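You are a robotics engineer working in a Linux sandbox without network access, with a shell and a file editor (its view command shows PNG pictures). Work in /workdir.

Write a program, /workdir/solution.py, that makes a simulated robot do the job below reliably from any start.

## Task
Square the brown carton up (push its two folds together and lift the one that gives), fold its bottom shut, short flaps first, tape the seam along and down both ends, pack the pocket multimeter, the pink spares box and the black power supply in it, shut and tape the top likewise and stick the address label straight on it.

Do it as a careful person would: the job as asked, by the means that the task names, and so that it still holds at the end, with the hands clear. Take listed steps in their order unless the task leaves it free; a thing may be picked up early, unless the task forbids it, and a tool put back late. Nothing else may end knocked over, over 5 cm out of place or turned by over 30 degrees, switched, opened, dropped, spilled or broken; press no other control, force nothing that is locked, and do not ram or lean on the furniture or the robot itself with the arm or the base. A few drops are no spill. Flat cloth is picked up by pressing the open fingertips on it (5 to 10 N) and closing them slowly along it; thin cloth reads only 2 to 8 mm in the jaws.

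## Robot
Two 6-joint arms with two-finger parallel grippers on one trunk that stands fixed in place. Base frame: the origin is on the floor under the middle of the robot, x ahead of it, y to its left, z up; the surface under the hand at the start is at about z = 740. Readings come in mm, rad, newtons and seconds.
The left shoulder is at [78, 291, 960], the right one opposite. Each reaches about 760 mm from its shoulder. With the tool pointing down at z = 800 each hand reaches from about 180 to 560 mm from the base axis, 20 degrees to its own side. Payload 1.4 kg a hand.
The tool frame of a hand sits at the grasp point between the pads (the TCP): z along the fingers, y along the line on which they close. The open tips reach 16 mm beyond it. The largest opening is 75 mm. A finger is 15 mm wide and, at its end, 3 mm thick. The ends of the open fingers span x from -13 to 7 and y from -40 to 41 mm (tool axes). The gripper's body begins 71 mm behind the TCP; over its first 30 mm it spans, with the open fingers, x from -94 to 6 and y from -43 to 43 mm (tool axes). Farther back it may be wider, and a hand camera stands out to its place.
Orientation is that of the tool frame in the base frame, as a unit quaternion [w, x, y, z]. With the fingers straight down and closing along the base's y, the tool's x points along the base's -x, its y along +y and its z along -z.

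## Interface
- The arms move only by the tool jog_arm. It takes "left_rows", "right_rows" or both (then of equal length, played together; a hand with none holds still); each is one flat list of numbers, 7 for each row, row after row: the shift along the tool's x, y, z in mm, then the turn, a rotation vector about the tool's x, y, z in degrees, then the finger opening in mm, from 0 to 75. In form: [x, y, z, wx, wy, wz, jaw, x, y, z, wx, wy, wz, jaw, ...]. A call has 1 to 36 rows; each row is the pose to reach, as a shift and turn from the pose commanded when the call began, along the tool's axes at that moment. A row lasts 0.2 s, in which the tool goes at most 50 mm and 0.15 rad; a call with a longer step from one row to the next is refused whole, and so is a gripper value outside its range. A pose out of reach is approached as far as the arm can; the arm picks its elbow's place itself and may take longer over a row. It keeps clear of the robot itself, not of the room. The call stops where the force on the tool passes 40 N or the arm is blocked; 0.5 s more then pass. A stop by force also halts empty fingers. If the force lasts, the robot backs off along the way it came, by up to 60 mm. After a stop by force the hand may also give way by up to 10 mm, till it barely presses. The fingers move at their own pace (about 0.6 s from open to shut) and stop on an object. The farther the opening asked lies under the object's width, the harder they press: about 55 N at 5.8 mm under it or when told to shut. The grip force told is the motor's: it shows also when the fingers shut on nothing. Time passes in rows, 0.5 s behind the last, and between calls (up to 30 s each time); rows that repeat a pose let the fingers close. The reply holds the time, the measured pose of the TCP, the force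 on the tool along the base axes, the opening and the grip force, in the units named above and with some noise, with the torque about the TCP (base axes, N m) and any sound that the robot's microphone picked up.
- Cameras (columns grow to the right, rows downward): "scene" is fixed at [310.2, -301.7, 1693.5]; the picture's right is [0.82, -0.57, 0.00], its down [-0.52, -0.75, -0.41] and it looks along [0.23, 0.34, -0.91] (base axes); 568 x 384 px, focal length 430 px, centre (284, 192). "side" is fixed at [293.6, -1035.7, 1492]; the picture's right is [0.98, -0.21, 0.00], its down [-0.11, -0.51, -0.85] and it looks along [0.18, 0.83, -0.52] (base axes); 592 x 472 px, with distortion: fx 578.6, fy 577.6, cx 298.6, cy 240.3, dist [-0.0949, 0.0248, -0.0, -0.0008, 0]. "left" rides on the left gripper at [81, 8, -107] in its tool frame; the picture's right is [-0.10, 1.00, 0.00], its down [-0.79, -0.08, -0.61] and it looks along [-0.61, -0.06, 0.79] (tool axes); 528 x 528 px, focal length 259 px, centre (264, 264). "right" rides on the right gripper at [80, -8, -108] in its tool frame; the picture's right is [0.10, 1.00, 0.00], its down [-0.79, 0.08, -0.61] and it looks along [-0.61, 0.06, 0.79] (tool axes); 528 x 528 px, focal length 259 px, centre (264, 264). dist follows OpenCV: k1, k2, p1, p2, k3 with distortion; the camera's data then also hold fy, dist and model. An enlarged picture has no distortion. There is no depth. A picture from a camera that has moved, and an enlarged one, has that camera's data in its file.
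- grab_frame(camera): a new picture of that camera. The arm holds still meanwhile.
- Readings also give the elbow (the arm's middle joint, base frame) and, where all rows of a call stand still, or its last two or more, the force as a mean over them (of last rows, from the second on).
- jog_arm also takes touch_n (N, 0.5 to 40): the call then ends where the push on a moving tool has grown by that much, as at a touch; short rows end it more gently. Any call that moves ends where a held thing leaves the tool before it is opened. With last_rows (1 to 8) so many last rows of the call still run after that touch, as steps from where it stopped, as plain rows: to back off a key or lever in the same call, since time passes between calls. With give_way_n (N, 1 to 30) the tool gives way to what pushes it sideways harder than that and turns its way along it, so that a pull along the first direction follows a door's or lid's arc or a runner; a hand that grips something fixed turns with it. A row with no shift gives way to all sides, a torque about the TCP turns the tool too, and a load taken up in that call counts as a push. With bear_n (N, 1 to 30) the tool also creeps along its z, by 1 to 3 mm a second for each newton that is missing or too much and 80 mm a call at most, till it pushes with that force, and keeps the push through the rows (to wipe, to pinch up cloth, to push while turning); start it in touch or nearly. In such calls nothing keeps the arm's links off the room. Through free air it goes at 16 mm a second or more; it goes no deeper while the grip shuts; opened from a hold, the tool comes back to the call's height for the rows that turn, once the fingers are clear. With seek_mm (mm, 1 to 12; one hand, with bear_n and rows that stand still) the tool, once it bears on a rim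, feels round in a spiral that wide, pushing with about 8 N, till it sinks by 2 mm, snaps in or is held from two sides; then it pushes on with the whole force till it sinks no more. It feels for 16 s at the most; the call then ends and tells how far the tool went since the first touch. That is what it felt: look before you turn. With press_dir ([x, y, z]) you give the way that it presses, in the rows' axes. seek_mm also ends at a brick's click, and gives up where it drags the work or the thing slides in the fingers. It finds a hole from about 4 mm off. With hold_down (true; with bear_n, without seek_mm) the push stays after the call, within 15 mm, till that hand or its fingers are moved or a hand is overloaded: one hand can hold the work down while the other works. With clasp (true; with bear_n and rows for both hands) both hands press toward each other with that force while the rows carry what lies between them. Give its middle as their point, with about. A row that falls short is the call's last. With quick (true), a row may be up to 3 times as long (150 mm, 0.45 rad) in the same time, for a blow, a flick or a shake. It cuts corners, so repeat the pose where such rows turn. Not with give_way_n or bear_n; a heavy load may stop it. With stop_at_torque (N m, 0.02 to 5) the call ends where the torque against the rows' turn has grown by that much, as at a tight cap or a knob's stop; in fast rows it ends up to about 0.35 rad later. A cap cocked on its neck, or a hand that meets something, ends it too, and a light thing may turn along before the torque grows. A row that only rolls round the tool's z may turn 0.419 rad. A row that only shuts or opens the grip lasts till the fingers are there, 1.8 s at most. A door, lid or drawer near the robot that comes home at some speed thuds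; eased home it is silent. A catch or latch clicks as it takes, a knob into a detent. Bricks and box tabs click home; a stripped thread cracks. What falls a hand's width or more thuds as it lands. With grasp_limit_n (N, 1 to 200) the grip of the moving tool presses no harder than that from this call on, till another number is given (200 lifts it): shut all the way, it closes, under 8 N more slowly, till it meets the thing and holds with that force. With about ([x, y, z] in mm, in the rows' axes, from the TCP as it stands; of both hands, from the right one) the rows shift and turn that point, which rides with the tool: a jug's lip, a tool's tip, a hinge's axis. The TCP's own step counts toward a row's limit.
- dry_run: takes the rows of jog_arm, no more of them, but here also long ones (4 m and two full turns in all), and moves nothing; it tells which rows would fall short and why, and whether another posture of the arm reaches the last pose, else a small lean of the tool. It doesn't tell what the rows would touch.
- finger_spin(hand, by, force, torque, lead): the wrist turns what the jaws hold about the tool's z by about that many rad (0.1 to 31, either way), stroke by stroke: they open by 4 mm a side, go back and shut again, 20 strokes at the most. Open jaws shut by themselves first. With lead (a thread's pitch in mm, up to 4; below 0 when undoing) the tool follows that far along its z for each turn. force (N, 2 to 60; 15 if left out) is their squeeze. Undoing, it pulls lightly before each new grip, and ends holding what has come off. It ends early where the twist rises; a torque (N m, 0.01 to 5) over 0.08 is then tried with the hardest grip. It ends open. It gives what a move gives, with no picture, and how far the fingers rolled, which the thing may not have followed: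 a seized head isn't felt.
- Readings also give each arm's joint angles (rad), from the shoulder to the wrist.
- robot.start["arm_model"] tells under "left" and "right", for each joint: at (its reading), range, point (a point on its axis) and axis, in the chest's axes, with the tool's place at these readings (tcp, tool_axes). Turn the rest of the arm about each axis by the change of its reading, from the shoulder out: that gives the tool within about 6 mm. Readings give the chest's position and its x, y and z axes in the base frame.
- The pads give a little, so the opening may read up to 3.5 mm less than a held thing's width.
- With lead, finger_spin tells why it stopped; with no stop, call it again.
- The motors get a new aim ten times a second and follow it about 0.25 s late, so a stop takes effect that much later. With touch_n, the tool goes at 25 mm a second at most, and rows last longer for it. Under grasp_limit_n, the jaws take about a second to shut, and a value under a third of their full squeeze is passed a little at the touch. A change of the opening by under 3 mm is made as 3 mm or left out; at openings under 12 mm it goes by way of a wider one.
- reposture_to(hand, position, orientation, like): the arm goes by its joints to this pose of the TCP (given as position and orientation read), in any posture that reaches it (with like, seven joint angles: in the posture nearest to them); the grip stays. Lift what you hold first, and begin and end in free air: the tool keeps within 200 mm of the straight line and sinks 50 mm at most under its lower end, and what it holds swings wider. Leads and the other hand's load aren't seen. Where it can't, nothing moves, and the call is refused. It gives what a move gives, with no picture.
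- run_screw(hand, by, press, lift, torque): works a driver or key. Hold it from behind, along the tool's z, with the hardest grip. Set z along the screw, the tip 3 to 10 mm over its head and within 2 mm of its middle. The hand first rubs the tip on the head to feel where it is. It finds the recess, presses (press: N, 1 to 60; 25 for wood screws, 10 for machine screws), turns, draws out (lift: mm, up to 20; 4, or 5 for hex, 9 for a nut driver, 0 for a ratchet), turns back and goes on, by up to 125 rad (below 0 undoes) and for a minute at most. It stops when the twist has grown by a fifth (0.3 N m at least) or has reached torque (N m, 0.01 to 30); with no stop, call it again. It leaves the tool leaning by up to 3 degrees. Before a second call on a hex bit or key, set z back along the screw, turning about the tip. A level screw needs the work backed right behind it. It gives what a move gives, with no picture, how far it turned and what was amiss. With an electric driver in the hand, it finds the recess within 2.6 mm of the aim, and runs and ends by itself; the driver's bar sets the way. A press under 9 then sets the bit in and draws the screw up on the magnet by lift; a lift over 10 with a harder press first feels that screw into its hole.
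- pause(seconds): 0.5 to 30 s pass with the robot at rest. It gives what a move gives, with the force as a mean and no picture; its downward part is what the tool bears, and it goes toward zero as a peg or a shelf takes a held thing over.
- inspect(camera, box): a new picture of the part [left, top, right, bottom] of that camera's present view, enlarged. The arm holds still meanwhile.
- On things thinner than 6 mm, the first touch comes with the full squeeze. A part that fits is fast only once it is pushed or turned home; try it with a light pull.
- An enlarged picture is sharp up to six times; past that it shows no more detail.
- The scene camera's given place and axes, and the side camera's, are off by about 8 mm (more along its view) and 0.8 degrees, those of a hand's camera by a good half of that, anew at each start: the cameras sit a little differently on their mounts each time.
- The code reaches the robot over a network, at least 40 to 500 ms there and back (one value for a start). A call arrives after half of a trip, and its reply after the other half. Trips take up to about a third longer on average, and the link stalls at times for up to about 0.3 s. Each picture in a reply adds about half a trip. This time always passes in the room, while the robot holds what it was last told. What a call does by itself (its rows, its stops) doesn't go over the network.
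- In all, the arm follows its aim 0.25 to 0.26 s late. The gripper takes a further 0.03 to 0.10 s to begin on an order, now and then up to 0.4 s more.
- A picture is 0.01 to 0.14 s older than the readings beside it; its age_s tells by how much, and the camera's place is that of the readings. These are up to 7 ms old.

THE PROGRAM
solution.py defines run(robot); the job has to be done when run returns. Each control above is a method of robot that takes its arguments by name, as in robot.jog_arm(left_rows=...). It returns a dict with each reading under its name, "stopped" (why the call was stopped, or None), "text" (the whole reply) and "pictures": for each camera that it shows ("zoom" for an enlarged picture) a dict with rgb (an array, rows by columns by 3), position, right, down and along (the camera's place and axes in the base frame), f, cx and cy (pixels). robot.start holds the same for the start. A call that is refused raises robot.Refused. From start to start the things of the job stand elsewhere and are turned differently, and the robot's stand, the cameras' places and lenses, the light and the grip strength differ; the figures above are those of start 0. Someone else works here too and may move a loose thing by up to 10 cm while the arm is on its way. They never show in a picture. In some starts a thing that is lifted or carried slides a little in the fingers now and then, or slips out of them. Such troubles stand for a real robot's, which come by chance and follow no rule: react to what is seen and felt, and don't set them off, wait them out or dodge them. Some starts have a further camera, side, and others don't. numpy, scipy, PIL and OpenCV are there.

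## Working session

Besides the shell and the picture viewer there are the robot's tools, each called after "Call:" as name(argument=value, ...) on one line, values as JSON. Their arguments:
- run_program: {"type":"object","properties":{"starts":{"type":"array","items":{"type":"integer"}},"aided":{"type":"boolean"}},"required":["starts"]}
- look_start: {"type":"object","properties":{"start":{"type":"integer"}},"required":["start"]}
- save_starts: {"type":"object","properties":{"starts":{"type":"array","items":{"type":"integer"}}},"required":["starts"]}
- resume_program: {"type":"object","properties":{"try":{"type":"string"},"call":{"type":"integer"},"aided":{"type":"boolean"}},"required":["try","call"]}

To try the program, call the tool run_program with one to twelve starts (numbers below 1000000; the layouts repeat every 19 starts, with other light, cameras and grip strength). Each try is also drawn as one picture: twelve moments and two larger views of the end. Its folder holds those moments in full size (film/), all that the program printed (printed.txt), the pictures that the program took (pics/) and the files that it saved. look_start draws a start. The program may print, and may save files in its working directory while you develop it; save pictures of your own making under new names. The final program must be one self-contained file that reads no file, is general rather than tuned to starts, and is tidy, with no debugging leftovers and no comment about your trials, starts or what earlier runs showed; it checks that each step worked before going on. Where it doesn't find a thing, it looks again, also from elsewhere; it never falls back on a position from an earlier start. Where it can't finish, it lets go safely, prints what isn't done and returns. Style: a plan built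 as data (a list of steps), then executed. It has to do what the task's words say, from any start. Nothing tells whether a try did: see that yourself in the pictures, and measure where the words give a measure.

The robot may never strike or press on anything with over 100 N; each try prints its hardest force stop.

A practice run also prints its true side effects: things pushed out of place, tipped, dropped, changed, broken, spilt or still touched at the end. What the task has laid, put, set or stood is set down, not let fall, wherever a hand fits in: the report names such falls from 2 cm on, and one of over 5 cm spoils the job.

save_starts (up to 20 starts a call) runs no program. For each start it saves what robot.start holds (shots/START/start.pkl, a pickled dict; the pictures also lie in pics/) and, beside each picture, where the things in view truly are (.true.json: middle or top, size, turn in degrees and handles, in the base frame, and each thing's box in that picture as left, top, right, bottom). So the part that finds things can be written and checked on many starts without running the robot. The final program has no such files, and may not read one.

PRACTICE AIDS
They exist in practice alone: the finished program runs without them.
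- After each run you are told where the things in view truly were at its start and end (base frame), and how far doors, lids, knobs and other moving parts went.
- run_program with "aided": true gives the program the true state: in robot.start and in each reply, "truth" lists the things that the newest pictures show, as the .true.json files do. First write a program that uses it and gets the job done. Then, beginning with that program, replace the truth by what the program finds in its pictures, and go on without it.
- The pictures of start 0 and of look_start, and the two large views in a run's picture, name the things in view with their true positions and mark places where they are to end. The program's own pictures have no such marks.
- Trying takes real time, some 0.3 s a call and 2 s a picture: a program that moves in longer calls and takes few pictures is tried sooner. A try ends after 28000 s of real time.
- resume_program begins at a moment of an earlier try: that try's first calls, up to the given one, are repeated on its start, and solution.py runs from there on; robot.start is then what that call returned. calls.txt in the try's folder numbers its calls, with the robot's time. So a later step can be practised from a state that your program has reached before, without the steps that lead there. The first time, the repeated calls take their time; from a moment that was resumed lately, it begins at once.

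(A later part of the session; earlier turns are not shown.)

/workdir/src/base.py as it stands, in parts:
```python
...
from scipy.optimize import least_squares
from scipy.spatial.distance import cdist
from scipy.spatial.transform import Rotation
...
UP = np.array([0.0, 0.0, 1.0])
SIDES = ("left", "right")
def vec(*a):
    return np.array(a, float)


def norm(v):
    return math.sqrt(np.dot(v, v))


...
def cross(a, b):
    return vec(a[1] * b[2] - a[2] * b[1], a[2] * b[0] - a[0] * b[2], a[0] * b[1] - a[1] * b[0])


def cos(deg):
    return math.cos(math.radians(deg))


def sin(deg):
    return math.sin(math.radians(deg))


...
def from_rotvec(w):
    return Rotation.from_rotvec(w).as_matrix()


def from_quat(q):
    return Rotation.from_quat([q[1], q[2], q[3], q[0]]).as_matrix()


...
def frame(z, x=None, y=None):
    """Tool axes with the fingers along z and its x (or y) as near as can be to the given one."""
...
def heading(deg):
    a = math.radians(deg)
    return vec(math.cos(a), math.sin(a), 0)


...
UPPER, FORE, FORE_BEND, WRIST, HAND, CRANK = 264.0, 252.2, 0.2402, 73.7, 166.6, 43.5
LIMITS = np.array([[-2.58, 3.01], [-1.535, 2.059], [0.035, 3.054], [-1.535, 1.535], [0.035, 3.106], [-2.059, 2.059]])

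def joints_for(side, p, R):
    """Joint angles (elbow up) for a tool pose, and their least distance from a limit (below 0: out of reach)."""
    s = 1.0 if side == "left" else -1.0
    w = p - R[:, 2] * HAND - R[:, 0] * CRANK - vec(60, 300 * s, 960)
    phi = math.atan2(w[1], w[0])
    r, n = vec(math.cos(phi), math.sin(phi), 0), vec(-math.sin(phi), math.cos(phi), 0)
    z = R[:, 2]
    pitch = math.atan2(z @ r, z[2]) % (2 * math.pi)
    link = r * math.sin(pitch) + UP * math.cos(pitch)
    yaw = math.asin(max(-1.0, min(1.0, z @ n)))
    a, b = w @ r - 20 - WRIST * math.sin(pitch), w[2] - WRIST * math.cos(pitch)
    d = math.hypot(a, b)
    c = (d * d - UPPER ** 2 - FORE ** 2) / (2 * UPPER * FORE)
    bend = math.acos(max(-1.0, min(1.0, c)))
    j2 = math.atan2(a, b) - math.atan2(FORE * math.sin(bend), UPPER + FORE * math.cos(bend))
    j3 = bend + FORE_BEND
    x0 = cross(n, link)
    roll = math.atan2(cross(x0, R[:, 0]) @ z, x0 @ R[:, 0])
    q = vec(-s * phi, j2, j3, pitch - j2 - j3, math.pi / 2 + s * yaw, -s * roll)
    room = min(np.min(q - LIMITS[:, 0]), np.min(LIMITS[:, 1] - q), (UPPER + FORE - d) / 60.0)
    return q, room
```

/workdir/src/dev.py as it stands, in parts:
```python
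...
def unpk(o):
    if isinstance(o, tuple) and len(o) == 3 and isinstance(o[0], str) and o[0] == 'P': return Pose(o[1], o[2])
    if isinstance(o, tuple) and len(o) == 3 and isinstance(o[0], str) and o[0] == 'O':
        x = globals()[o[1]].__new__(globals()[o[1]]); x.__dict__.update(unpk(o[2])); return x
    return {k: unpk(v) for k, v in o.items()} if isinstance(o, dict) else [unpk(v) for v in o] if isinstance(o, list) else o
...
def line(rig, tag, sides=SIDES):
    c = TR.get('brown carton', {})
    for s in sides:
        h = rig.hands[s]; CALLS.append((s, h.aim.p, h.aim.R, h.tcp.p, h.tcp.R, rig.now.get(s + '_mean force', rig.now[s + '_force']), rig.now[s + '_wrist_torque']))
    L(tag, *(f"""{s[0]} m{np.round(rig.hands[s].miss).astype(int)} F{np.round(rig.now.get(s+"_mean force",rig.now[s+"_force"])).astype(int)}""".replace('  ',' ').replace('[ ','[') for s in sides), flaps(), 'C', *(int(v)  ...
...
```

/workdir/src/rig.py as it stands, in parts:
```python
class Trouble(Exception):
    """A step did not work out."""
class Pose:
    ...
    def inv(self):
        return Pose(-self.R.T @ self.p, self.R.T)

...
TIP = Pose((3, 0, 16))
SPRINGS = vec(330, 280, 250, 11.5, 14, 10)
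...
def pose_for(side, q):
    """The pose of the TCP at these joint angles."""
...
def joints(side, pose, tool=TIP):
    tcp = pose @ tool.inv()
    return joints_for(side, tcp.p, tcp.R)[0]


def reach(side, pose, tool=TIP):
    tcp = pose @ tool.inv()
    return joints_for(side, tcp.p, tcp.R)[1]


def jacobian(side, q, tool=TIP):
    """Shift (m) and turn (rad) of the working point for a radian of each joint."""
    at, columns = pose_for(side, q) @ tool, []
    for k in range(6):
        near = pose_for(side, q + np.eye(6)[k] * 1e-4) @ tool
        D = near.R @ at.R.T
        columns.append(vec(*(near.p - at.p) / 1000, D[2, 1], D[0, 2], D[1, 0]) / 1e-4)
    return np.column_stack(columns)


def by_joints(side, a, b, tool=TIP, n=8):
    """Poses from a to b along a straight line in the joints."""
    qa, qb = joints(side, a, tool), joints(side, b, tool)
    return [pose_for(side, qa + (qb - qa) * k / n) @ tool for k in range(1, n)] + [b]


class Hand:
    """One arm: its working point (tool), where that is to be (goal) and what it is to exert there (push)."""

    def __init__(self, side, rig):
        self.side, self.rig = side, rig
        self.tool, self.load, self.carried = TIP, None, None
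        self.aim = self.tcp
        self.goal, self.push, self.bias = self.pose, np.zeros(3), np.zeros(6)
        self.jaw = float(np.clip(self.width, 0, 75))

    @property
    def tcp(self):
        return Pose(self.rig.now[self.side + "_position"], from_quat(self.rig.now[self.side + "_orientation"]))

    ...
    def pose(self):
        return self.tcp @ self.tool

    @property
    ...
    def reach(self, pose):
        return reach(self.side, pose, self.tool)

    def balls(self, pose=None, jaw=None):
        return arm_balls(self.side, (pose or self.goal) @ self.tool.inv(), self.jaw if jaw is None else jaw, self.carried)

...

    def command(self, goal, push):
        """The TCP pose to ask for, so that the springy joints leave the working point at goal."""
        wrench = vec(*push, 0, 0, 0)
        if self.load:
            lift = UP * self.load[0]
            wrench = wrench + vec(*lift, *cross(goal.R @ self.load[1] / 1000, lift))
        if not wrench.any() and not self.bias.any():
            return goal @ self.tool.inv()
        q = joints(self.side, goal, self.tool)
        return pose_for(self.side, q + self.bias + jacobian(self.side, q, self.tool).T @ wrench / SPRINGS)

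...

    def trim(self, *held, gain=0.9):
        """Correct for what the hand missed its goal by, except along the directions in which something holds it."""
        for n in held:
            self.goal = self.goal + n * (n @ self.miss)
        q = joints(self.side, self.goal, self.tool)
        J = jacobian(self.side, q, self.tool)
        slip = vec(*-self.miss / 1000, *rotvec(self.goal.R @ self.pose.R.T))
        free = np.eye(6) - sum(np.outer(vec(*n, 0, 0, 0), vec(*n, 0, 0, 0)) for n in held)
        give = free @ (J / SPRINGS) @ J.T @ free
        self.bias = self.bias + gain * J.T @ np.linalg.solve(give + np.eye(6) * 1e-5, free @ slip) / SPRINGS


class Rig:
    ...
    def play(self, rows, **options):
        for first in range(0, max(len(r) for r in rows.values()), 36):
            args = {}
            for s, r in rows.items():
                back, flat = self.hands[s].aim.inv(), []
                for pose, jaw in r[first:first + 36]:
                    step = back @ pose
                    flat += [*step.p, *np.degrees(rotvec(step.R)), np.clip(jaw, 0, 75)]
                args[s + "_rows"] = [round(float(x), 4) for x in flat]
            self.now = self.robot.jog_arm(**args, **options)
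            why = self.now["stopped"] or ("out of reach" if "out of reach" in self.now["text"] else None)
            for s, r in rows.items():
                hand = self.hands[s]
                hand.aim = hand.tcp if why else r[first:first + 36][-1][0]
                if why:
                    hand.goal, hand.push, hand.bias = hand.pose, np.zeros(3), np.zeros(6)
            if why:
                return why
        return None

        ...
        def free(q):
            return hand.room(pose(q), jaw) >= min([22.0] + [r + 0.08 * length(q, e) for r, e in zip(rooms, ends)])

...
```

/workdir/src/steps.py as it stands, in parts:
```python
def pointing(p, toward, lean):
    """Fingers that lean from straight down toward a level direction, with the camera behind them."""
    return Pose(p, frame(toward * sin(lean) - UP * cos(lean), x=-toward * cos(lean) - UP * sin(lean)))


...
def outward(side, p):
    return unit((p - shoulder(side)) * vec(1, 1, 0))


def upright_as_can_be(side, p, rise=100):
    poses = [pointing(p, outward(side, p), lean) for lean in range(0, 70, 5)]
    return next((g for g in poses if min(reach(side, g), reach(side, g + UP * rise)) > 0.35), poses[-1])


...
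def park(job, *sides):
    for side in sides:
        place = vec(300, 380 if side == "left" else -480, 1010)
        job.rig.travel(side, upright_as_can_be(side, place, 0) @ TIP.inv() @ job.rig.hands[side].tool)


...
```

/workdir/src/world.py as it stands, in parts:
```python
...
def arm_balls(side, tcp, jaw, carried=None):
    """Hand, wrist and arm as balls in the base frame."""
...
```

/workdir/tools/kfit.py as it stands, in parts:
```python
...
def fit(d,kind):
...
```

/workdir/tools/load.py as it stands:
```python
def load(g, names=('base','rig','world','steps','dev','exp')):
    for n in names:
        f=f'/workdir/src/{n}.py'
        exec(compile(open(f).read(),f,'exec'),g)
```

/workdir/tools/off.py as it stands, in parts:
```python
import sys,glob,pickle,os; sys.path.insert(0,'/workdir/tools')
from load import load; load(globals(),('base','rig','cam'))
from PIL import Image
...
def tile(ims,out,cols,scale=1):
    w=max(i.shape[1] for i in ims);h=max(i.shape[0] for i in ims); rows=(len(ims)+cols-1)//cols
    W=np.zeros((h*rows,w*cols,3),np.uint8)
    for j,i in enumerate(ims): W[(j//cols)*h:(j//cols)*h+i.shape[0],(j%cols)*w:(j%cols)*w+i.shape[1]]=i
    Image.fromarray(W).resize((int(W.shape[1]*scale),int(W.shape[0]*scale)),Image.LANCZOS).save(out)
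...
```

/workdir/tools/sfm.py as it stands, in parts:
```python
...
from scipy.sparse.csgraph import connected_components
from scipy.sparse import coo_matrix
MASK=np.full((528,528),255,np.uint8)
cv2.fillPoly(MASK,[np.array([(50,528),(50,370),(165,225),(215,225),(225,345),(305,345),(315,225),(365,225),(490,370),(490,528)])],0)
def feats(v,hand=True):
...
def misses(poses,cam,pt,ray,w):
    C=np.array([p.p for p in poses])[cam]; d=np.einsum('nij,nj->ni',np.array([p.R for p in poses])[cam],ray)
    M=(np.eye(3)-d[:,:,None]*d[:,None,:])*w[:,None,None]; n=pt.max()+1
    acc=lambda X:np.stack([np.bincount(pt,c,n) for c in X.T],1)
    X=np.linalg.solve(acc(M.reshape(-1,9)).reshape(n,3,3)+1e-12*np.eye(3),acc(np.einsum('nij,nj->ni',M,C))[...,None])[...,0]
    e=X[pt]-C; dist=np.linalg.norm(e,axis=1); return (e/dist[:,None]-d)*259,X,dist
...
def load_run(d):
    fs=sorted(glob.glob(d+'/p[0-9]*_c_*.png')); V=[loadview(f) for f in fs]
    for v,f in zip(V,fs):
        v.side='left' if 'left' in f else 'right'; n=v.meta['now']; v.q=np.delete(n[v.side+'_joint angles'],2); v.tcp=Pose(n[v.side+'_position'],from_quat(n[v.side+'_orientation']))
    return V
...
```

```bash
cd /workdir
python3 - <<'E'
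s=open('src/base.py').read()
s=s.replace("from scipy.spatial.distance import cdist","from scipy.sparse import coo_matrix\nfrom scipy.sparse.csgraph import connected_components\nfrom scipy.spatial.distance import cdist")
s=s.replace('def joints_for(side, p, R):','def joints_for(side, p, R, zero=0.0):').replace("room = min(np.min(q - LIMITS[:, 0]), np.min(LIMITS[:, 1] - q),","room = min(np.min(q - zero - LIMITS[:, 0]), np.min(LIMITS[:, 1] - q + zero),")
open('src/base.py','w').write(s)
s=open('src/rig.py').read()
s=s.replace('''SWEEP =''','''PLAY = np.radians(vec(0.035, 0.035, 0.035, 0.4, 0.4, 0.4))
SWEEP =''')
a=s.index('def reach(side'); b=s.index('def jacobian')
s=s[:a]+'''def own_weight(side, q):
    """The torques (N m) that the arm's own weight puts on its joints."""
    s = 1.0 if side == "left" else -1.0
    upper, fore, pitch = UPPER * math.sin(q[1]), FORE * math.sin(q[1] + q[2] - FORE_BEND), q[1] + q[2] + q[3]
    yaw = s * (q[4] - math.pi / 2)
    hand = (WRIST + 50 * math.cos(yaw)) * math.sin(pitch)
    return vec(0, 2.95 * upper + 1.72 * fore + hand, 1.72 * fore + hand, hand, 50 * s * math.sin(yaw) * math.cos(pitch), 0) / 102


'''+s[b:]
a=s.index('def by_joints'); b=s.index('class Hand')
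s=s[:a]+s[b:]
s=s.replace('''        self.tool, self.load, self.carried = TIP, None, None
        self.aim = self.tcp
        self.goal, self.push, self.bias = self.pose, np.zeros(3), np.zeros(6)
''','''        self.tool, self.load, self.carried = TIP, None, None
        self.zero, self.push, self.bias = np.zeros(6), np.zeros(3), np.zeros(6)
        self.aim, self.goal = self.read, self.pose
''').replace('''    def tcp(self):
        return Pose(''','''    def read(self):
        """The TCP as the motors tell it."""
        return Pose(''').replace('''        return self.tcp @ self.tool
''','''        """The working point as it truly is, with the joints' zero errors and their give behind the motors."""
        q = joints(self.side, self.read @ self.tool, self.tool) + self.zero
        return pose_for(self.side, q + PLAY * (own_weight(self.side, q) - self.strain(q, self.push))) @ self.tool
''').replace('''        return reach(self.side, pose, self.tool)
''','''        tcp = pose @ self.tool.inv()
        return joints_for(self.side, tcp.p, tcp.R, self.zero)[1]
''')
a=s.index('    def command(self'); b=s.index('    def trim')
s=s[:a]+'''    def strain(self, q, push):
        """The joint torques that it takes to exert push and to bear the load."""
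        if not self.load and not push.any():
            return np.zeros(6)
        weight, place = self.load or (0.0, np.zeros(3))
        torque = cross((pose_for(self.side, q) @ self.tool).R @ place / 1000, UP * weight)
        return jacobian(self.side, q, self.tool).T @ vec(*push + UP * weight, *torque)

    def command(self, goal, push):
        """The TCP pose to ask for, so that the springy joints leave the working point at goal."""
        q = joints(self.side, goal, self.tool)
        give = self.strain(q, push) * (1 / SPRINGS + PLAY) - PLAY * own_weight(self.side, q)
        return pose_for(self.side, q - self.zero + self.bias + give)

'''+s[b:]
s=s.replace('''                hand.aim = hand.tcp if why else r[first:first + 36][-1][0]
                if why:
                    hand.goal, hand.push, hand.bias = hand.pose, np.zeros(3), np.zeros(6)''','''                hand.aim = hand.read if why else r[first:first + 36][-1][0]
                if why:
                    hand.push, hand.bias = np.zeros(3), np.zeros(6)
                    hand.goal = hand.pose''')
open('src/rig.py','w').write(s)
s=open('src/steps.py').read()
s=s.replace('''def upright_as_can_be(side, p, rise=100):
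    poses = [pointing(p, outward(side, p), lean) for lean in range(0, 70, 5)]
    return next((g for g in poses if min(reach(side, g), reach(side, g + UP * rise)) > 0.35), poses[-1])''','''def upright_as_can_be(hand, p, rise=100):
    poses = [pointing(p, outward(hand.side, p), lean) for lean in range(0, 70, 5)]
    return next((g for g in poses if min(hand.reach(g), hand.reach(g + UP * rise)) > 0.35), poses[-1])''').replace("upright_as_can_be(side, place, 0) @ TIP.inv() @ job.rig.hands[side].tool","upright_as_can_be(job.rig.hands[side], place, 0)")
open('src/steps.py','w').write(s)
s=open('src/dev.py').read()
s=s.replace("h.tcp.p, h.tcp.R","h.read.p, h.read.R")
open('src/dev.py','w').write(s)
E
cat > src/cam.py <<'E'
class View:
    """A picture of a hand's camera: pose.R has the picture's right, down and along as columns."""

    def __init__(self, pic, side, read, balls):
        self.rgb, self.side, self.read, self.balls = pic["rgb"], side, read, balls
        self.f, self.centre = pic["f"], vec(pic["cx"], pic["cy"]) - 0.5
        axes = np.column_stack([pic["right"], pic["down"], pic["along"]])
        self.pose = Pose(pic["position"], Rotation.from_matrix(axes).as_matrix())
        self.mount = read.inv() @ self.pose
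        self.soft = cv2.GaussianBlur(self.rgb.astype(np.float32), (0, 0), 0.8)
        self.free = np.ones(self.rgb.shape[:2], np.uint8)
        for (x, y, z), r in zip(self.pose.inv() @ balls[:, :3], balls[:, 3]):
            if z > r + 25:
                radius = self.f * (r + 8) * norm((x, y, z)) / z ** 2
                cv2.circle(self.free, tuple(int(c) for c in self.centre + self.f * vec(x, y) / z), int(min(radius, 400)), 0, -1)
        self.free[:3], self.free[-3:], self.free[:, :3], self.free[:, -3:] = 0, 0, 0, 0

    def place(self, zero, slip):
        """The camera's true pose, given the joints' zero errors and how it has slipped on its mount."""
        q = joints_for(self.side, self.read.p, self.read.R)[0] + zero
        return pose_for(self.side, q + PLAY * own_weight(self.side, q)) @ self.mount @ slip

    def project(self, points):
        q = (np.asarray(points, float) - self.pose.p) @ self.pose.R
        return q[..., :2] / np.maximum(q[..., 2:], 1.0) * self.f + self.centre

    def rays(self, uv):
        """Unit rays through these pixels, in the camera's axes."""
        xy = (np.asarray(uv, float) - self.centre) / self.f
        rays = np.concatenate([xy, np.ones_like(xy[..., :1])], -1)
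        return rays / np.linalg.norm(rays, axis=-1, keepdims=True)

    def pick(self, uv, image):
        """An image's nearest pixels."""
        h, w = image.shape[:2]
        return image[np.clip(uv[..., 1] + 0.5, 0, h - 1).astype(int), np.clip(uv[..., 0] + 0.5, 0, w - 1).astype(int)]

    def sample(self, uv, image):
        """An image's values between pixels; uv is a table of places."""
        uv = np.asarray(uv, np.float32)
        return cv2.remap(image, uv[..., 0], uv[..., 1], cv2.INTER_LINEAR, borderMode=cv2.BORDER_REPLICATE)


def feature_tracks(views):
    """Points that at least three views show: for each sighting the view, the point and the ray."""
    sift, rays, marks, links = cv2.SIFT_create(1500, contrastThreshold=0.025, enable_precise_upscale=True), [], [], []
    for view in views:
        spots, described = sift.detectAndCompute(cv2.cvtColor(view.rgb, cv2.COLOR_RGB2GRAY), view.free)
        rays.append(view.rays(np.reshape([s.pt for s in spots], (-1, 2))))
        marks.append(np.sqrt(described / described.sum(1, keepdims=True)) if spots else np.zeros((0, 128)))
    first = np.cumsum([0] + [len(r) for r in rays])
    for i, j in itertools.combinations([k for k, r in enumerate(rays) if len(r) > 20], 2):
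        alike = marks[i] @ marks[j].T
        b, (second, best) = alike.argmax(1), np.partition(alike, -2, axis=1)[:, -2:].T
        a = np.nonzero((alike.argmax(0)[b] == np.arange(len(b))) & (1 - best < 0.62 * (1 - second)))[0]
        normal = np.cross(rays[i][a] @ views[i].pose.R.T, rays[j][b[a]] @ views[j].pose.R.T)
        base = views[j].pose.p - views[i].pose.p
        a = a[np.abs(normal @ base) < 0.15 * norm(base) + 20 * np.linalg.norm(normal, axis=1)]
        if len(a) >= 14:
            p, q = rays[i][a], rays[j][b[a]]
            good = cv2.findEssentialMat(p[:, :2] / p[:, 2:], q[:, :2] / q[:, 2:], np.eye(3), cv2.RANSAC, 0.999, 0.004)[1]
            if good is not None and good.sum() >= 13:
                a = a[good.ravel() > 0]
                links.append(np.column_stack([first[i] + a, first[j] + b[a]]))
    if not links:
        raise Trouble("the pictures have nothing in common")
    links = np.vstack(links)
    point = connected_components(coo_matrix((np.ones(len(links)), links.T), (first[-1],) * 2), directed=False)[1]
    seer = np.repeat(np.arange(len(views)), np.diff(first))
    sightings, seers = np.bincount(point), np.bincount(np.unique(point * len(views) + seer) // len(views))
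    keep = ((sightings >= 3) & (sightings == seers))[point]
    return seer[keep], np.unique(point[keep], return_inverse=True)[1], np.vstack(rays)[keep]


def triangulate(poses, seer, point, rays, weight):
    """Where the rays of each point meet; by how much (rad) and at what distance each ray passes it."""
    eyes = np.array([p.p for p in poses])[seer]
    along = np.einsum("nij,nj->ni", np.array([p.R for p in poses])[seer], rays)
    across = (np.eye(3) - along[:, :, None] * along[:, None, :]) * weight[:, None, None]
    total = lambda table: np.column_stack([np.bincount(point, column) for column in table.T])
    places = np.linalg.solve(total(across.reshape(-1, 9)).reshape(-1, 3, 3) + 1e-12 * np.eye(3),
                             total(np.einsum("nij,nj->ni", across, eyes))[..., None])[..., 0]
    distance = np.linalg.norm(places[point] - eyes, axis=1)
    return places, (places[point] - eyes) / distance[:, None] - along, distance


def calibrate(views):
    """The joints' zero errors and the cameras' slip that make the views agree, by side, and the points that they show."""
    tracks = feature_tracks(views)
    spread = np.tile([0.04] * 6 + [5, 5, 9] + [0.008] * 3, 2)

    def errors(x):
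        return {s: (y[:6], Pose(y[6:9], from_rotvec(y[9:]))) for s, y in zip(SIDES, (x * spread).reshape(2, -1))}

    def meet(x, weight):
        found = errors(x)
        return triangulate([v.place(*found[v.side]) for v in views], *tracks, weight)

    x, trust, distance = np.zeros(24), np.ones(len(tracks[0])), 400.0
    for scale in vec(20, 12, 8, 5, 3, 2, 1.5, 1.5, 1.5) / 260:
        for _ in range(3):
            places, miss, distance = meet(x, trust * (400 / np.clip(distance, 100, 3000)) ** 2)
            trust = 1 / (1 + np.sum(miss ** 2, 1) / scale ** 2) ** 2 + 1e-6
        weight = trust * (400 / np.clip(distance, 100, 3000)) ** 2
        rest = lambda x: (meet(x, weight)[1] * np.sqrt(trust)[:, None] / scale).ravel()
        r = rest(x)
        J = np.column_stack([(rest(x + step * 1e-3) - r) / 1e-3 for step in np.eye(24)])
        x = x - np.linalg.solve(J.T @ J + np.eye(24), J.T @ r + x)
    good = np.linalg.norm(miss, axis=1) < 0.006
    if min(np.sum(good & np.array([v.side == s for v in views])[tracks[0]]) for s in SIDES) < 150:
        raise Trouble("the pictures do not agree")
    return errors(x), places[np.bincount(tracks[1], good) >= 3]
E
cat > /tmp/w/c.py <<'E'
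import sys,os,glob,time; os.chdir('/tmp/w'); sys.path.insert(0,'/workdir/tools')
from load import load; load(globals(),('base','rig','world','cam','dev'))
def lv(f):
    d=pickle.load(open(f[:-4]+'.pkl','rb')); d['rgb']=np.array(Image.open(f).convert('RGB')); s='left' if 'left' in f else 'right'; n=d['now']
    rd=lambda s:Pose(n[s+'_position'],from_quat(n[s+'_orientation']))
    return View(d,s,rd(s),np.vstack([arm_balls(k,rd(k),75) for k in SIDES]))
dice=np.random.default_rng(0)
for d in sorted(glob.glob('/workdir/runs/045*')):
    V=[lv(f) for f in sorted(glob.glob(d+'/p[0-9]*_c_*.png'))]
    t=time.time(); full,X=calibrate(V); print(d,time.time()-t,[np.degrees(full[s][0]) for s in SIDES])
    h,e=np.histogram(X[:,2],np.arange(730,830,2)); print([(int(e[i]+1),int(h[i])) for i in np.nonzero(h>7)[0]])
    test={s:[joints(s,g) for g in (Pose((dice.uniform(300,550),dice.uniform(-300,100),dice.uniform(750,950)),frame(vec(*dice.normal(0,.5,2),-1),x=heading(dice.uniform(0,360)))) for _ in range(400)) if joints_for(s,(g@TIP.inv()).p,g.R)[1]>0.1] for s in SIDES}
    for n in (8,11):
        out=[]
        for k in range(3):
            sub=[V[i] for i in np.r_[dice.choice(18,n,False),20+dice.choice(18,n,False)]]
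            try: c,_=calibrate(sub)
            except Trouble as e: out.append('fail'); continue
            out.append([round(np.mean([norm(pose_for(s,q+c[s][0]).p-pose_for(s,q+full[s][0]).p) for q in test[s]]),1).item() for s in SIDES])
        print(n,out)
Image.fromarray(np.hstack([(v.rgb*(0.55+0.45*v.free[...,None])+[60,0,0]*(1-v.free[...,None])).astype(np.uint8) for v in (V[8],V[13],V[25])])).resize((1056,352)).save('/workdir/v/a.png')
E
python3 /tmp/w/c.py
```

```text
/workdir/runs/045_start10 12.854073762893677 [array([-2.5,  0.4,  0.5, -0.4, -1.3, -1.5]), array([ 2.2,  0. ,  0.7, -5.5,  0.5, -0.9])]
[(731, 27), (733, 23), (735, 21), (737, 19), (739, 21), (741, 14), (745, 9), (753, 8), (755, 11), (757, 28), (759, 24), (761, 21), (763, 51), (765, 13), (803, 8), (805, 18), (807, 11)]
8 [[2.4, 2.6], [3.7, 2.0], [1.5, 0.6]]
11 [[2.4, 0.7], [1.0, 1.7], [1.2, 1.1]]
/workdir/runs/045_start13 12.407996654510498 [array([ 0.7,  0.8, -0. , -1.9, -0.6, -1.9]), array([-0.4,  0.6,  0.4, -0.1,  1.2, -1.3])]
[(731, 15), (733, 16), (735, 16), (737, 17), (739, 14), (741, 10), (743, 9), (745, 8), (747, 11), (749, 8), (753, 8), (755, 27), (757, 59), (759, 28), (761, 23), (763, 8), (797, 9), (799, 9), (801, 10), (803, 22), (805, 9), (807, 12)]
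8 [[3.0, 4.3], [1.2, 1.6], [1.7, 1.9]]
11 [[2.5, 1.7], [0.9, 0.3], [0.8, 0.9]]
/workdir/runs/045_start2 11.504833936691284 [array([-0.2,  0.3,  0.8,  1.7, -0.2,  0.5]), array([ 0.4,  0.6,  0.2,  2.5,  1.1, -0. ])]
[(731, 24), (733, 22), (735, 20), (737, 28), (739, 15), (741, 10), (743, 11), (751, 13), (753, 13), (755, 21), (757, 16), (759, 10), (761, 13), (763, 20), (803, 10), (805, 9), (807, 10)]
8 [[4.1, 6.0], [1.2, 1.1], [4.3, 2.7]]
11 [[3.3, 3.5], [1.0, 1.3], [0.7, 1.5]]
```

View /workdir/v/a.png

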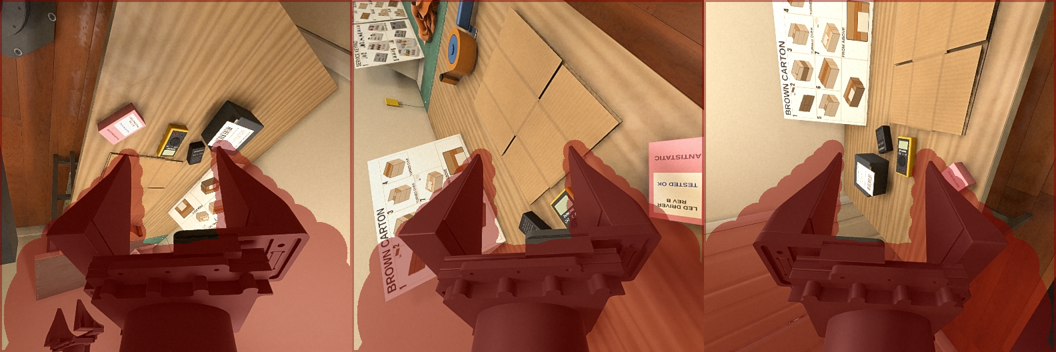

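```bash
cd /workdir; cat > /tmp/w/d.py <<'E'
import sys; sys.path.insert(0,'/workdir/tools')
from kfit import *
for d in sorted(glob.glob('runs/045*')):
    V,free,M,R,T=fit(d,'g'); s=pickle.load(open(d+'/sfm.pkl','rb')); w=(s['e']<1)+1e-6
    T={x['name']:x for x in V[-1].meta['truth']}
    for poses in (M,free):
        r,X,dist=misses(poses,s['cam'],s['pt'],s['ray'],w); X=X[np.bincount(s['pt'],w)>2.5]; out=[]
        for n in ('address label','pink spares box','pocket multimeter','black power supply'):
            x=T[n]; k=(np.linalg.norm(X[:,:2]-x['centre'][:2],axis=1)<45)&(np.abs(X[:,2]-x['centre'][2]-x['size'][2]/2)<20)
            out.append((k.sum().item(),(np.median(X[k,2])-x['centre'][2]-x['size'][2]/2).round(1).item()))
        print(out,np.median(np.linalg.norm(r,axis=1)))
    print(T.get('carton leaflet'))
    print(np.round([norm(v.tcp.p-pose_for(v.side,v.q).p) for v in V],1))
E
python3 /tmp/w/d.py | grep -v dq
```

```text
Traceback (most recent call last):
  File "/tmp/w/d.py", line 4, in <module>
    V,free,M,R,T=fit(d,'g'); s=pickle.load(open(d+'/sfm.pkl','rb')); w=(s['e']<1)+1e-6
                 ~~~^^^^^^^
  File "/workdir/tools/kfit.py", line 8, in fit
    V=load_run(d); s=pickle.load(open(d+'/sfm.pkl','rb')); free=[v.told@Pose(y[:3],from_rotvec(y[3:])) for v,y in zip(V,s['x'].reshape(-1,6))]
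  File "/workdir/tools/sfm.py", line 46, in load_run
    fs=sorted(glob.glob(d+'/p[0-9]*_c_*.png')); V=[loadview(f) for f in fs]
                                                   ~~~~~~~~^^^
  File "/workdir/tools/off.py", line 7, in loadview
    v=View(d); v.meta=d; return v
TypeError: View.__init__() missing 3 required positional arguments: 'side', 'read', and 'balls'
```

```bash
cd /workdir; cat > src/oldcam.py <<'E'
class View:
    def __init__(self, pic, pose=None):
        self.rgb = pic["rgb"]
        self.f, self.fy = pic["f"], pic.get("fy", pic["f"])
        self.centre = vec(pic["cx"], pic["cy"]) - 0.5
        self.dist = np.asarray(pic.get("dist", np.zeros(5)), float)
        axes = np.column_stack([pic["right"], pic["down"], pic["along"]])
        self.told = Pose(pic["position"], Rotation.from_matrix(axes).as_matrix())
        self.pose = pose or self.told
        self.size = vec(self.rgb.shape[1], self.rgb.shape[0])
    def project(self, points, pose=None):
        pose = pose or self.pose
        q = (np.asarray(points, float) - pose.p) @ pose.R
        xy = q[..., :2] / np.maximum(q[..., 2:], 1.0)
        r2 = np.minimum(np.sum(xy * xy, -1, keepdims=True), 1.5)
        return xy * (1 + self.dist[0] * r2 + self.dist[1] * r2 * r2) * vec(self.f, self.fy) + self.centre
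    def rays(self, uv):
        xy = (np.asarray(uv, float) - self.centre) / vec(self.f, self.fy)
        return np.concatenate([xy, np.ones_like(xy[..., :1])], -1) @ self.pose.R.T
E
sed -i "s/('base','rig','cam')/('base','rig','oldcam')/" tools/off.py; python3 /tmp/w/d.py | grep -v dq
```

```text
runs/045_start10 g pos [1.1 3.1] deg [0.16, 0.43]
[(10, -8.3), (34, -3.7), (39, -9.8), (34, -5.3)] 0.6088156587563671
[(10, -9.8), (35, -1.1), (44, -9.0), (30, -3.6)] 0.26173833821579445
{'name': 'carton leaflet', 'centre': [777.0, -143.0, 873.0], 'size': [420.0, 193.0, 265.0], 'yaw': -87.0, 'tilt': 0, 'foot_top_z': [740.0, 1005.0]}
[0.4 0.2 0.3 0.4 0.7 0.6 0.7 0.4 0.4 0.7 1.  0.9 0.3 0.6 0.5 0.4 0.7 0.4 0.7 0.7 0.9 0.6 0.4 0.7 0.5 0.9 1.  0.6 1.1 0.9 0.5 0.1 0.5 0.6 0.7 0.8 0.4 0.2 0.6 1. ]
runs/045_start13 g pos [1.2 2.4] deg [0.16, 0.32]
[(15, -13.0), (52, -10.4), (31, -12.2), (50, -11.0)] 0.5786371126840352
[(18, -2.5), (52, -2.2), (31, -5.2), (54, -3.1)] 0.2714709719146872
None
[0.4 0.8 0.5 0.5 0.4 0.5 1.  0.4 0.4 0.9 0.7 0.6 0.3 0.7 0.3 0.3 0.5 0.4 0.7 0.6 0.3 0.6 0.3 0.8 0.4 0.6 1.  0.6 0.7 0.9 0.6 0.5 0.4 0.6 0.4 0.5 0.4 0.4 0.6 0.6]
runs/045_start2 g pos [1.4 2.5] deg [0.21, 0.39]
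[(8, -7.9), (29, -3.1), (31, -9.6), (20, -9.1)] 0.7011321618153336
[(11, 7.2), (31, 2.7), (31, 0.6), (28, 2.8)] 0.30510386360381786
{'name': 'carton leaflet', 'centre': [854.0, -230.0, 873.0], 'size': [420.0, 193.0, 265.0], 'yaw': -90.0, 'tilt': 0, 'foot_top_z': [740.0, 1005.0]}
[0.5 0.5 0.3 0.9 0.4 0.5 0.6 0.6 0.7 0.6 0.9 0.7 0.4 0.6 0.5 0.9 0.5 0.5 0.4 0.4 0.3 0.8 0.6 0.4 0.5 0.4 0.4 0.7 0.5 0.5 0.7 0.4 0.5 0.9 0.6 0.8 0.6 0.8 0.4 0.8]
```

```bash
cd /workdir; cat > tools/lab.py <<'E'
import sys,os,glob,time; os.chdir('/tmp/w'); sys.path.insert(0,'/workdir/tools')
from load import load; load(globals(),('base','rig','world','cam','find','dev'))
def lv(f):
    d=pickle.load(open(f[:-4]+'.pkl','rb')); d['rgb']=np.array(Image.open(f).convert('RGB')); s='left' if 'left' in os.path.basename(f) else 'right'; n=d['now']
    rd=lambda s:Pose(n[s+'_position'],from_quat(n[s+'_orientation']))
    v=View(d,s,rd(s),d.get('balls',np.vstack([arm_balls(k,rd(k),75) for k in SIDES]))); v.truth={x['name']:x for x in d['truth']}
    if 'pose' in d: v.pose=Pose(*d['pose'])
    return v
def survey_views(d):
    V=[lv(f) for f in sorted(glob.glob(d+'/p[0-9]*_c_*.png'))]
    if not os.path.exists(d+'/cal.pkl'): pickle.dump(pk(list(map(lambda x:{k:list(v) for k,v in x.items()} if isinstance(x,dict) else x,calibrate(V)))),open(d+'/cal.pkl','wb'))
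    cal,X=unpk(pickle.load(open(d+'/cal.pkl','rb')))
    for v in V: v.pose=v.place(*cal[v.side])
    return V,X
def tile(ims,cols,scale=1,out='/workdir/v/a.png'):
    w=max(i.shape[1] for i in ims);h=max(i.shape[0] for i in ims); rows=(len(ims)+cols-1)//cols
    W=np.zeros((h*rows,w*cols,3),np.uint8)
    for j,i in enumerate(ims): W[(j//cols)*h:(j//cols)*h+i.shape[0],(j%cols)*w:(j%cols)*w+i.shape[1]]=i
    Image.fromarray(W).resize((int(W.shape[1]*scale),int(W.shape[0]*scale)),Image.LANCZOS).save(out)
def dots(v,P,k=1,im=None,col=(0,255,0)):
    if im is None: im=cv2.resize(v.rgb,None,fx=k,fy=k,interpolation=cv2.INTER_CUBIC).copy()
    for u in (v.project(P)+.5)*k-.5:
        if np.abs(u).max()<3000: cv2.circle(im,tuple(np.round(u*16).astype(int).tolist()),12,col,-1,cv2.LINE_AA,4)
    return im
E
cat > src/find.py <<'E'
def plan_grid(xs, ys, z, step):
    x, y = np.meshgrid(np.arange(*xs, step), np.arange(*ys, step), indexing="ij")
    return np.dstack([x, y, np.full(x.shape, z)]).astype(float)


def colours(view, points):
    """The colours at a table of points, as multiples of the table top's colour; NaN where they are hidden."""
    if not hasattr(view, "wood"):
        uv = view.project(plan_grid((330, 600), (-600, 250), TABLE, 12))
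        seen = view.pick(uv, view.soft)[view.pick(uv, view.free) > 0]
        view.wood = np.median(seen if len(seen) > 20 else view.soft[view.free > 0], axis=0)
    uv = view.project(points)
    return np.where(view.pick(uv, view.free)[..., None] > 0, view.sample(uv, view.soft) / view.wood, np.nan)


def plan_picture(views, grid):
    """What most of the views show at the points of a level grid."""
    stack = np.sort([colours(v, grid) for v in views], axis=0)
    middle = np.maximum(np.sum(~np.isnan(stack), axis=0) - 1, 0) // 2
    return np.take_along_axis(stack, middle[None], axis=0)[0]
E
cat > /tmp/w/e.py <<'E'
exec(open('/workdir/tools/lab.py').read())
ims=[]
for d in sorted(glob.glob('/workdir/runs/045*')):
    V,X=survey_views(d)
    for z in (738,759):
        t=time.time(); P=plan_picture(V,plan_grid((150,850),(-750,400),z,2)); ims.append(np.clip(np.nan_to_num(P)*110,0,255).astype(np.uint8)[::-1,::-1]); print(time.time()-t)
tile(ims,2)
E
python3 /tmp/w/e.py
```

```text
0.9787664413452148
0.6787447929382324
0.7430534362792969
0.8396627902984619
0.7574927806854248
0.5958926677703857
```

View /workdir/v/a.png

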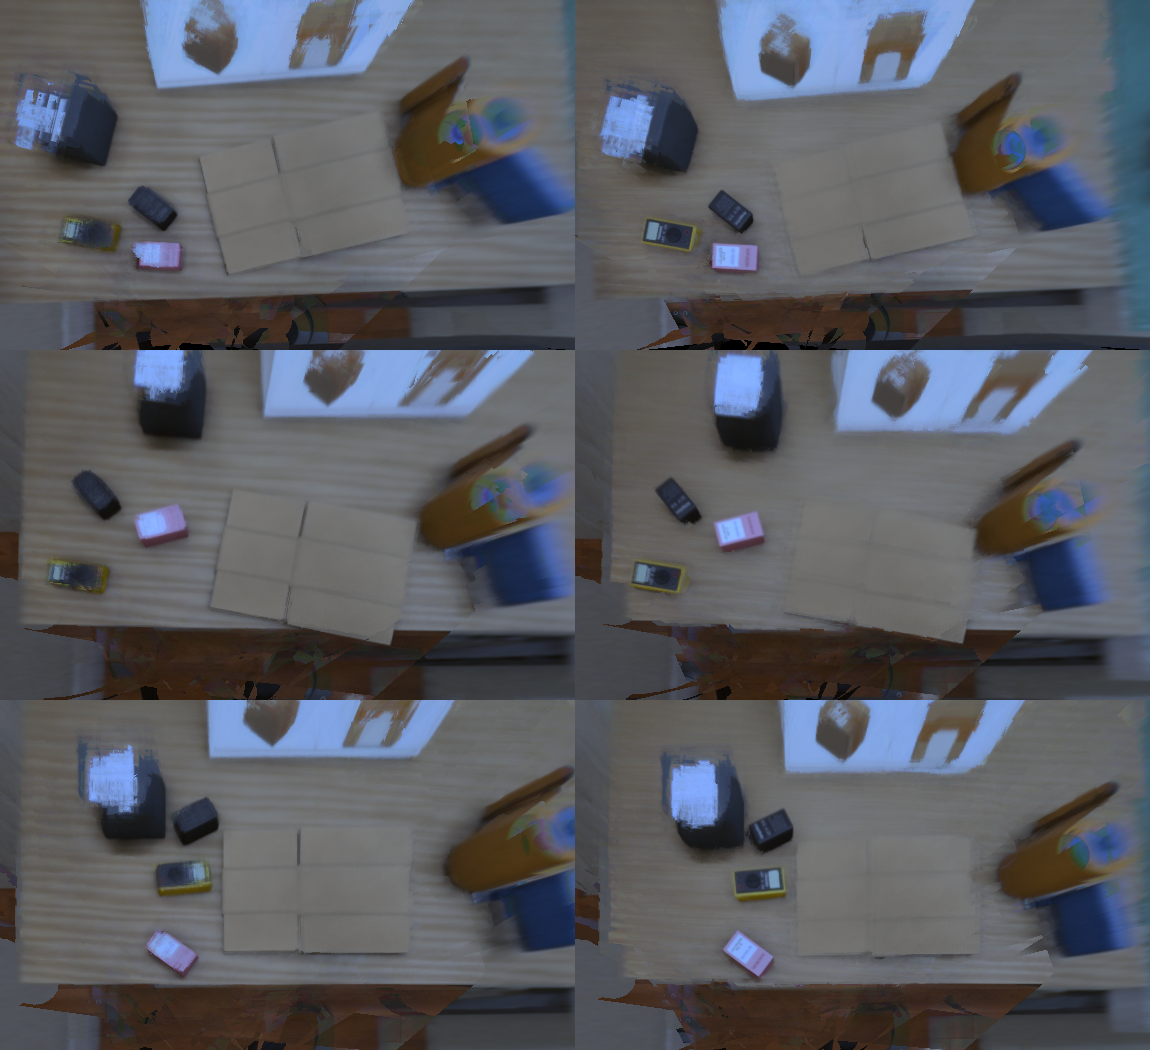

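```bash
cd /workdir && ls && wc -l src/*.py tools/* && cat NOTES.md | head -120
```

```text
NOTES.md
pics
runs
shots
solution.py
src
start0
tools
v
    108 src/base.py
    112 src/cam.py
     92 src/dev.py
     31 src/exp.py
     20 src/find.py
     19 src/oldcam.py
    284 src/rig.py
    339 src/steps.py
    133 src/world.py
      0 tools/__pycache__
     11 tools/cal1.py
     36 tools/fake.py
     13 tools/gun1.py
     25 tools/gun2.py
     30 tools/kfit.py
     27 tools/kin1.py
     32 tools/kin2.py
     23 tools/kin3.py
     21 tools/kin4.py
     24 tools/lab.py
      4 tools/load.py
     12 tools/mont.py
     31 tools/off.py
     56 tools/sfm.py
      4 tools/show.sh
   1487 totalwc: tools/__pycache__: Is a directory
```

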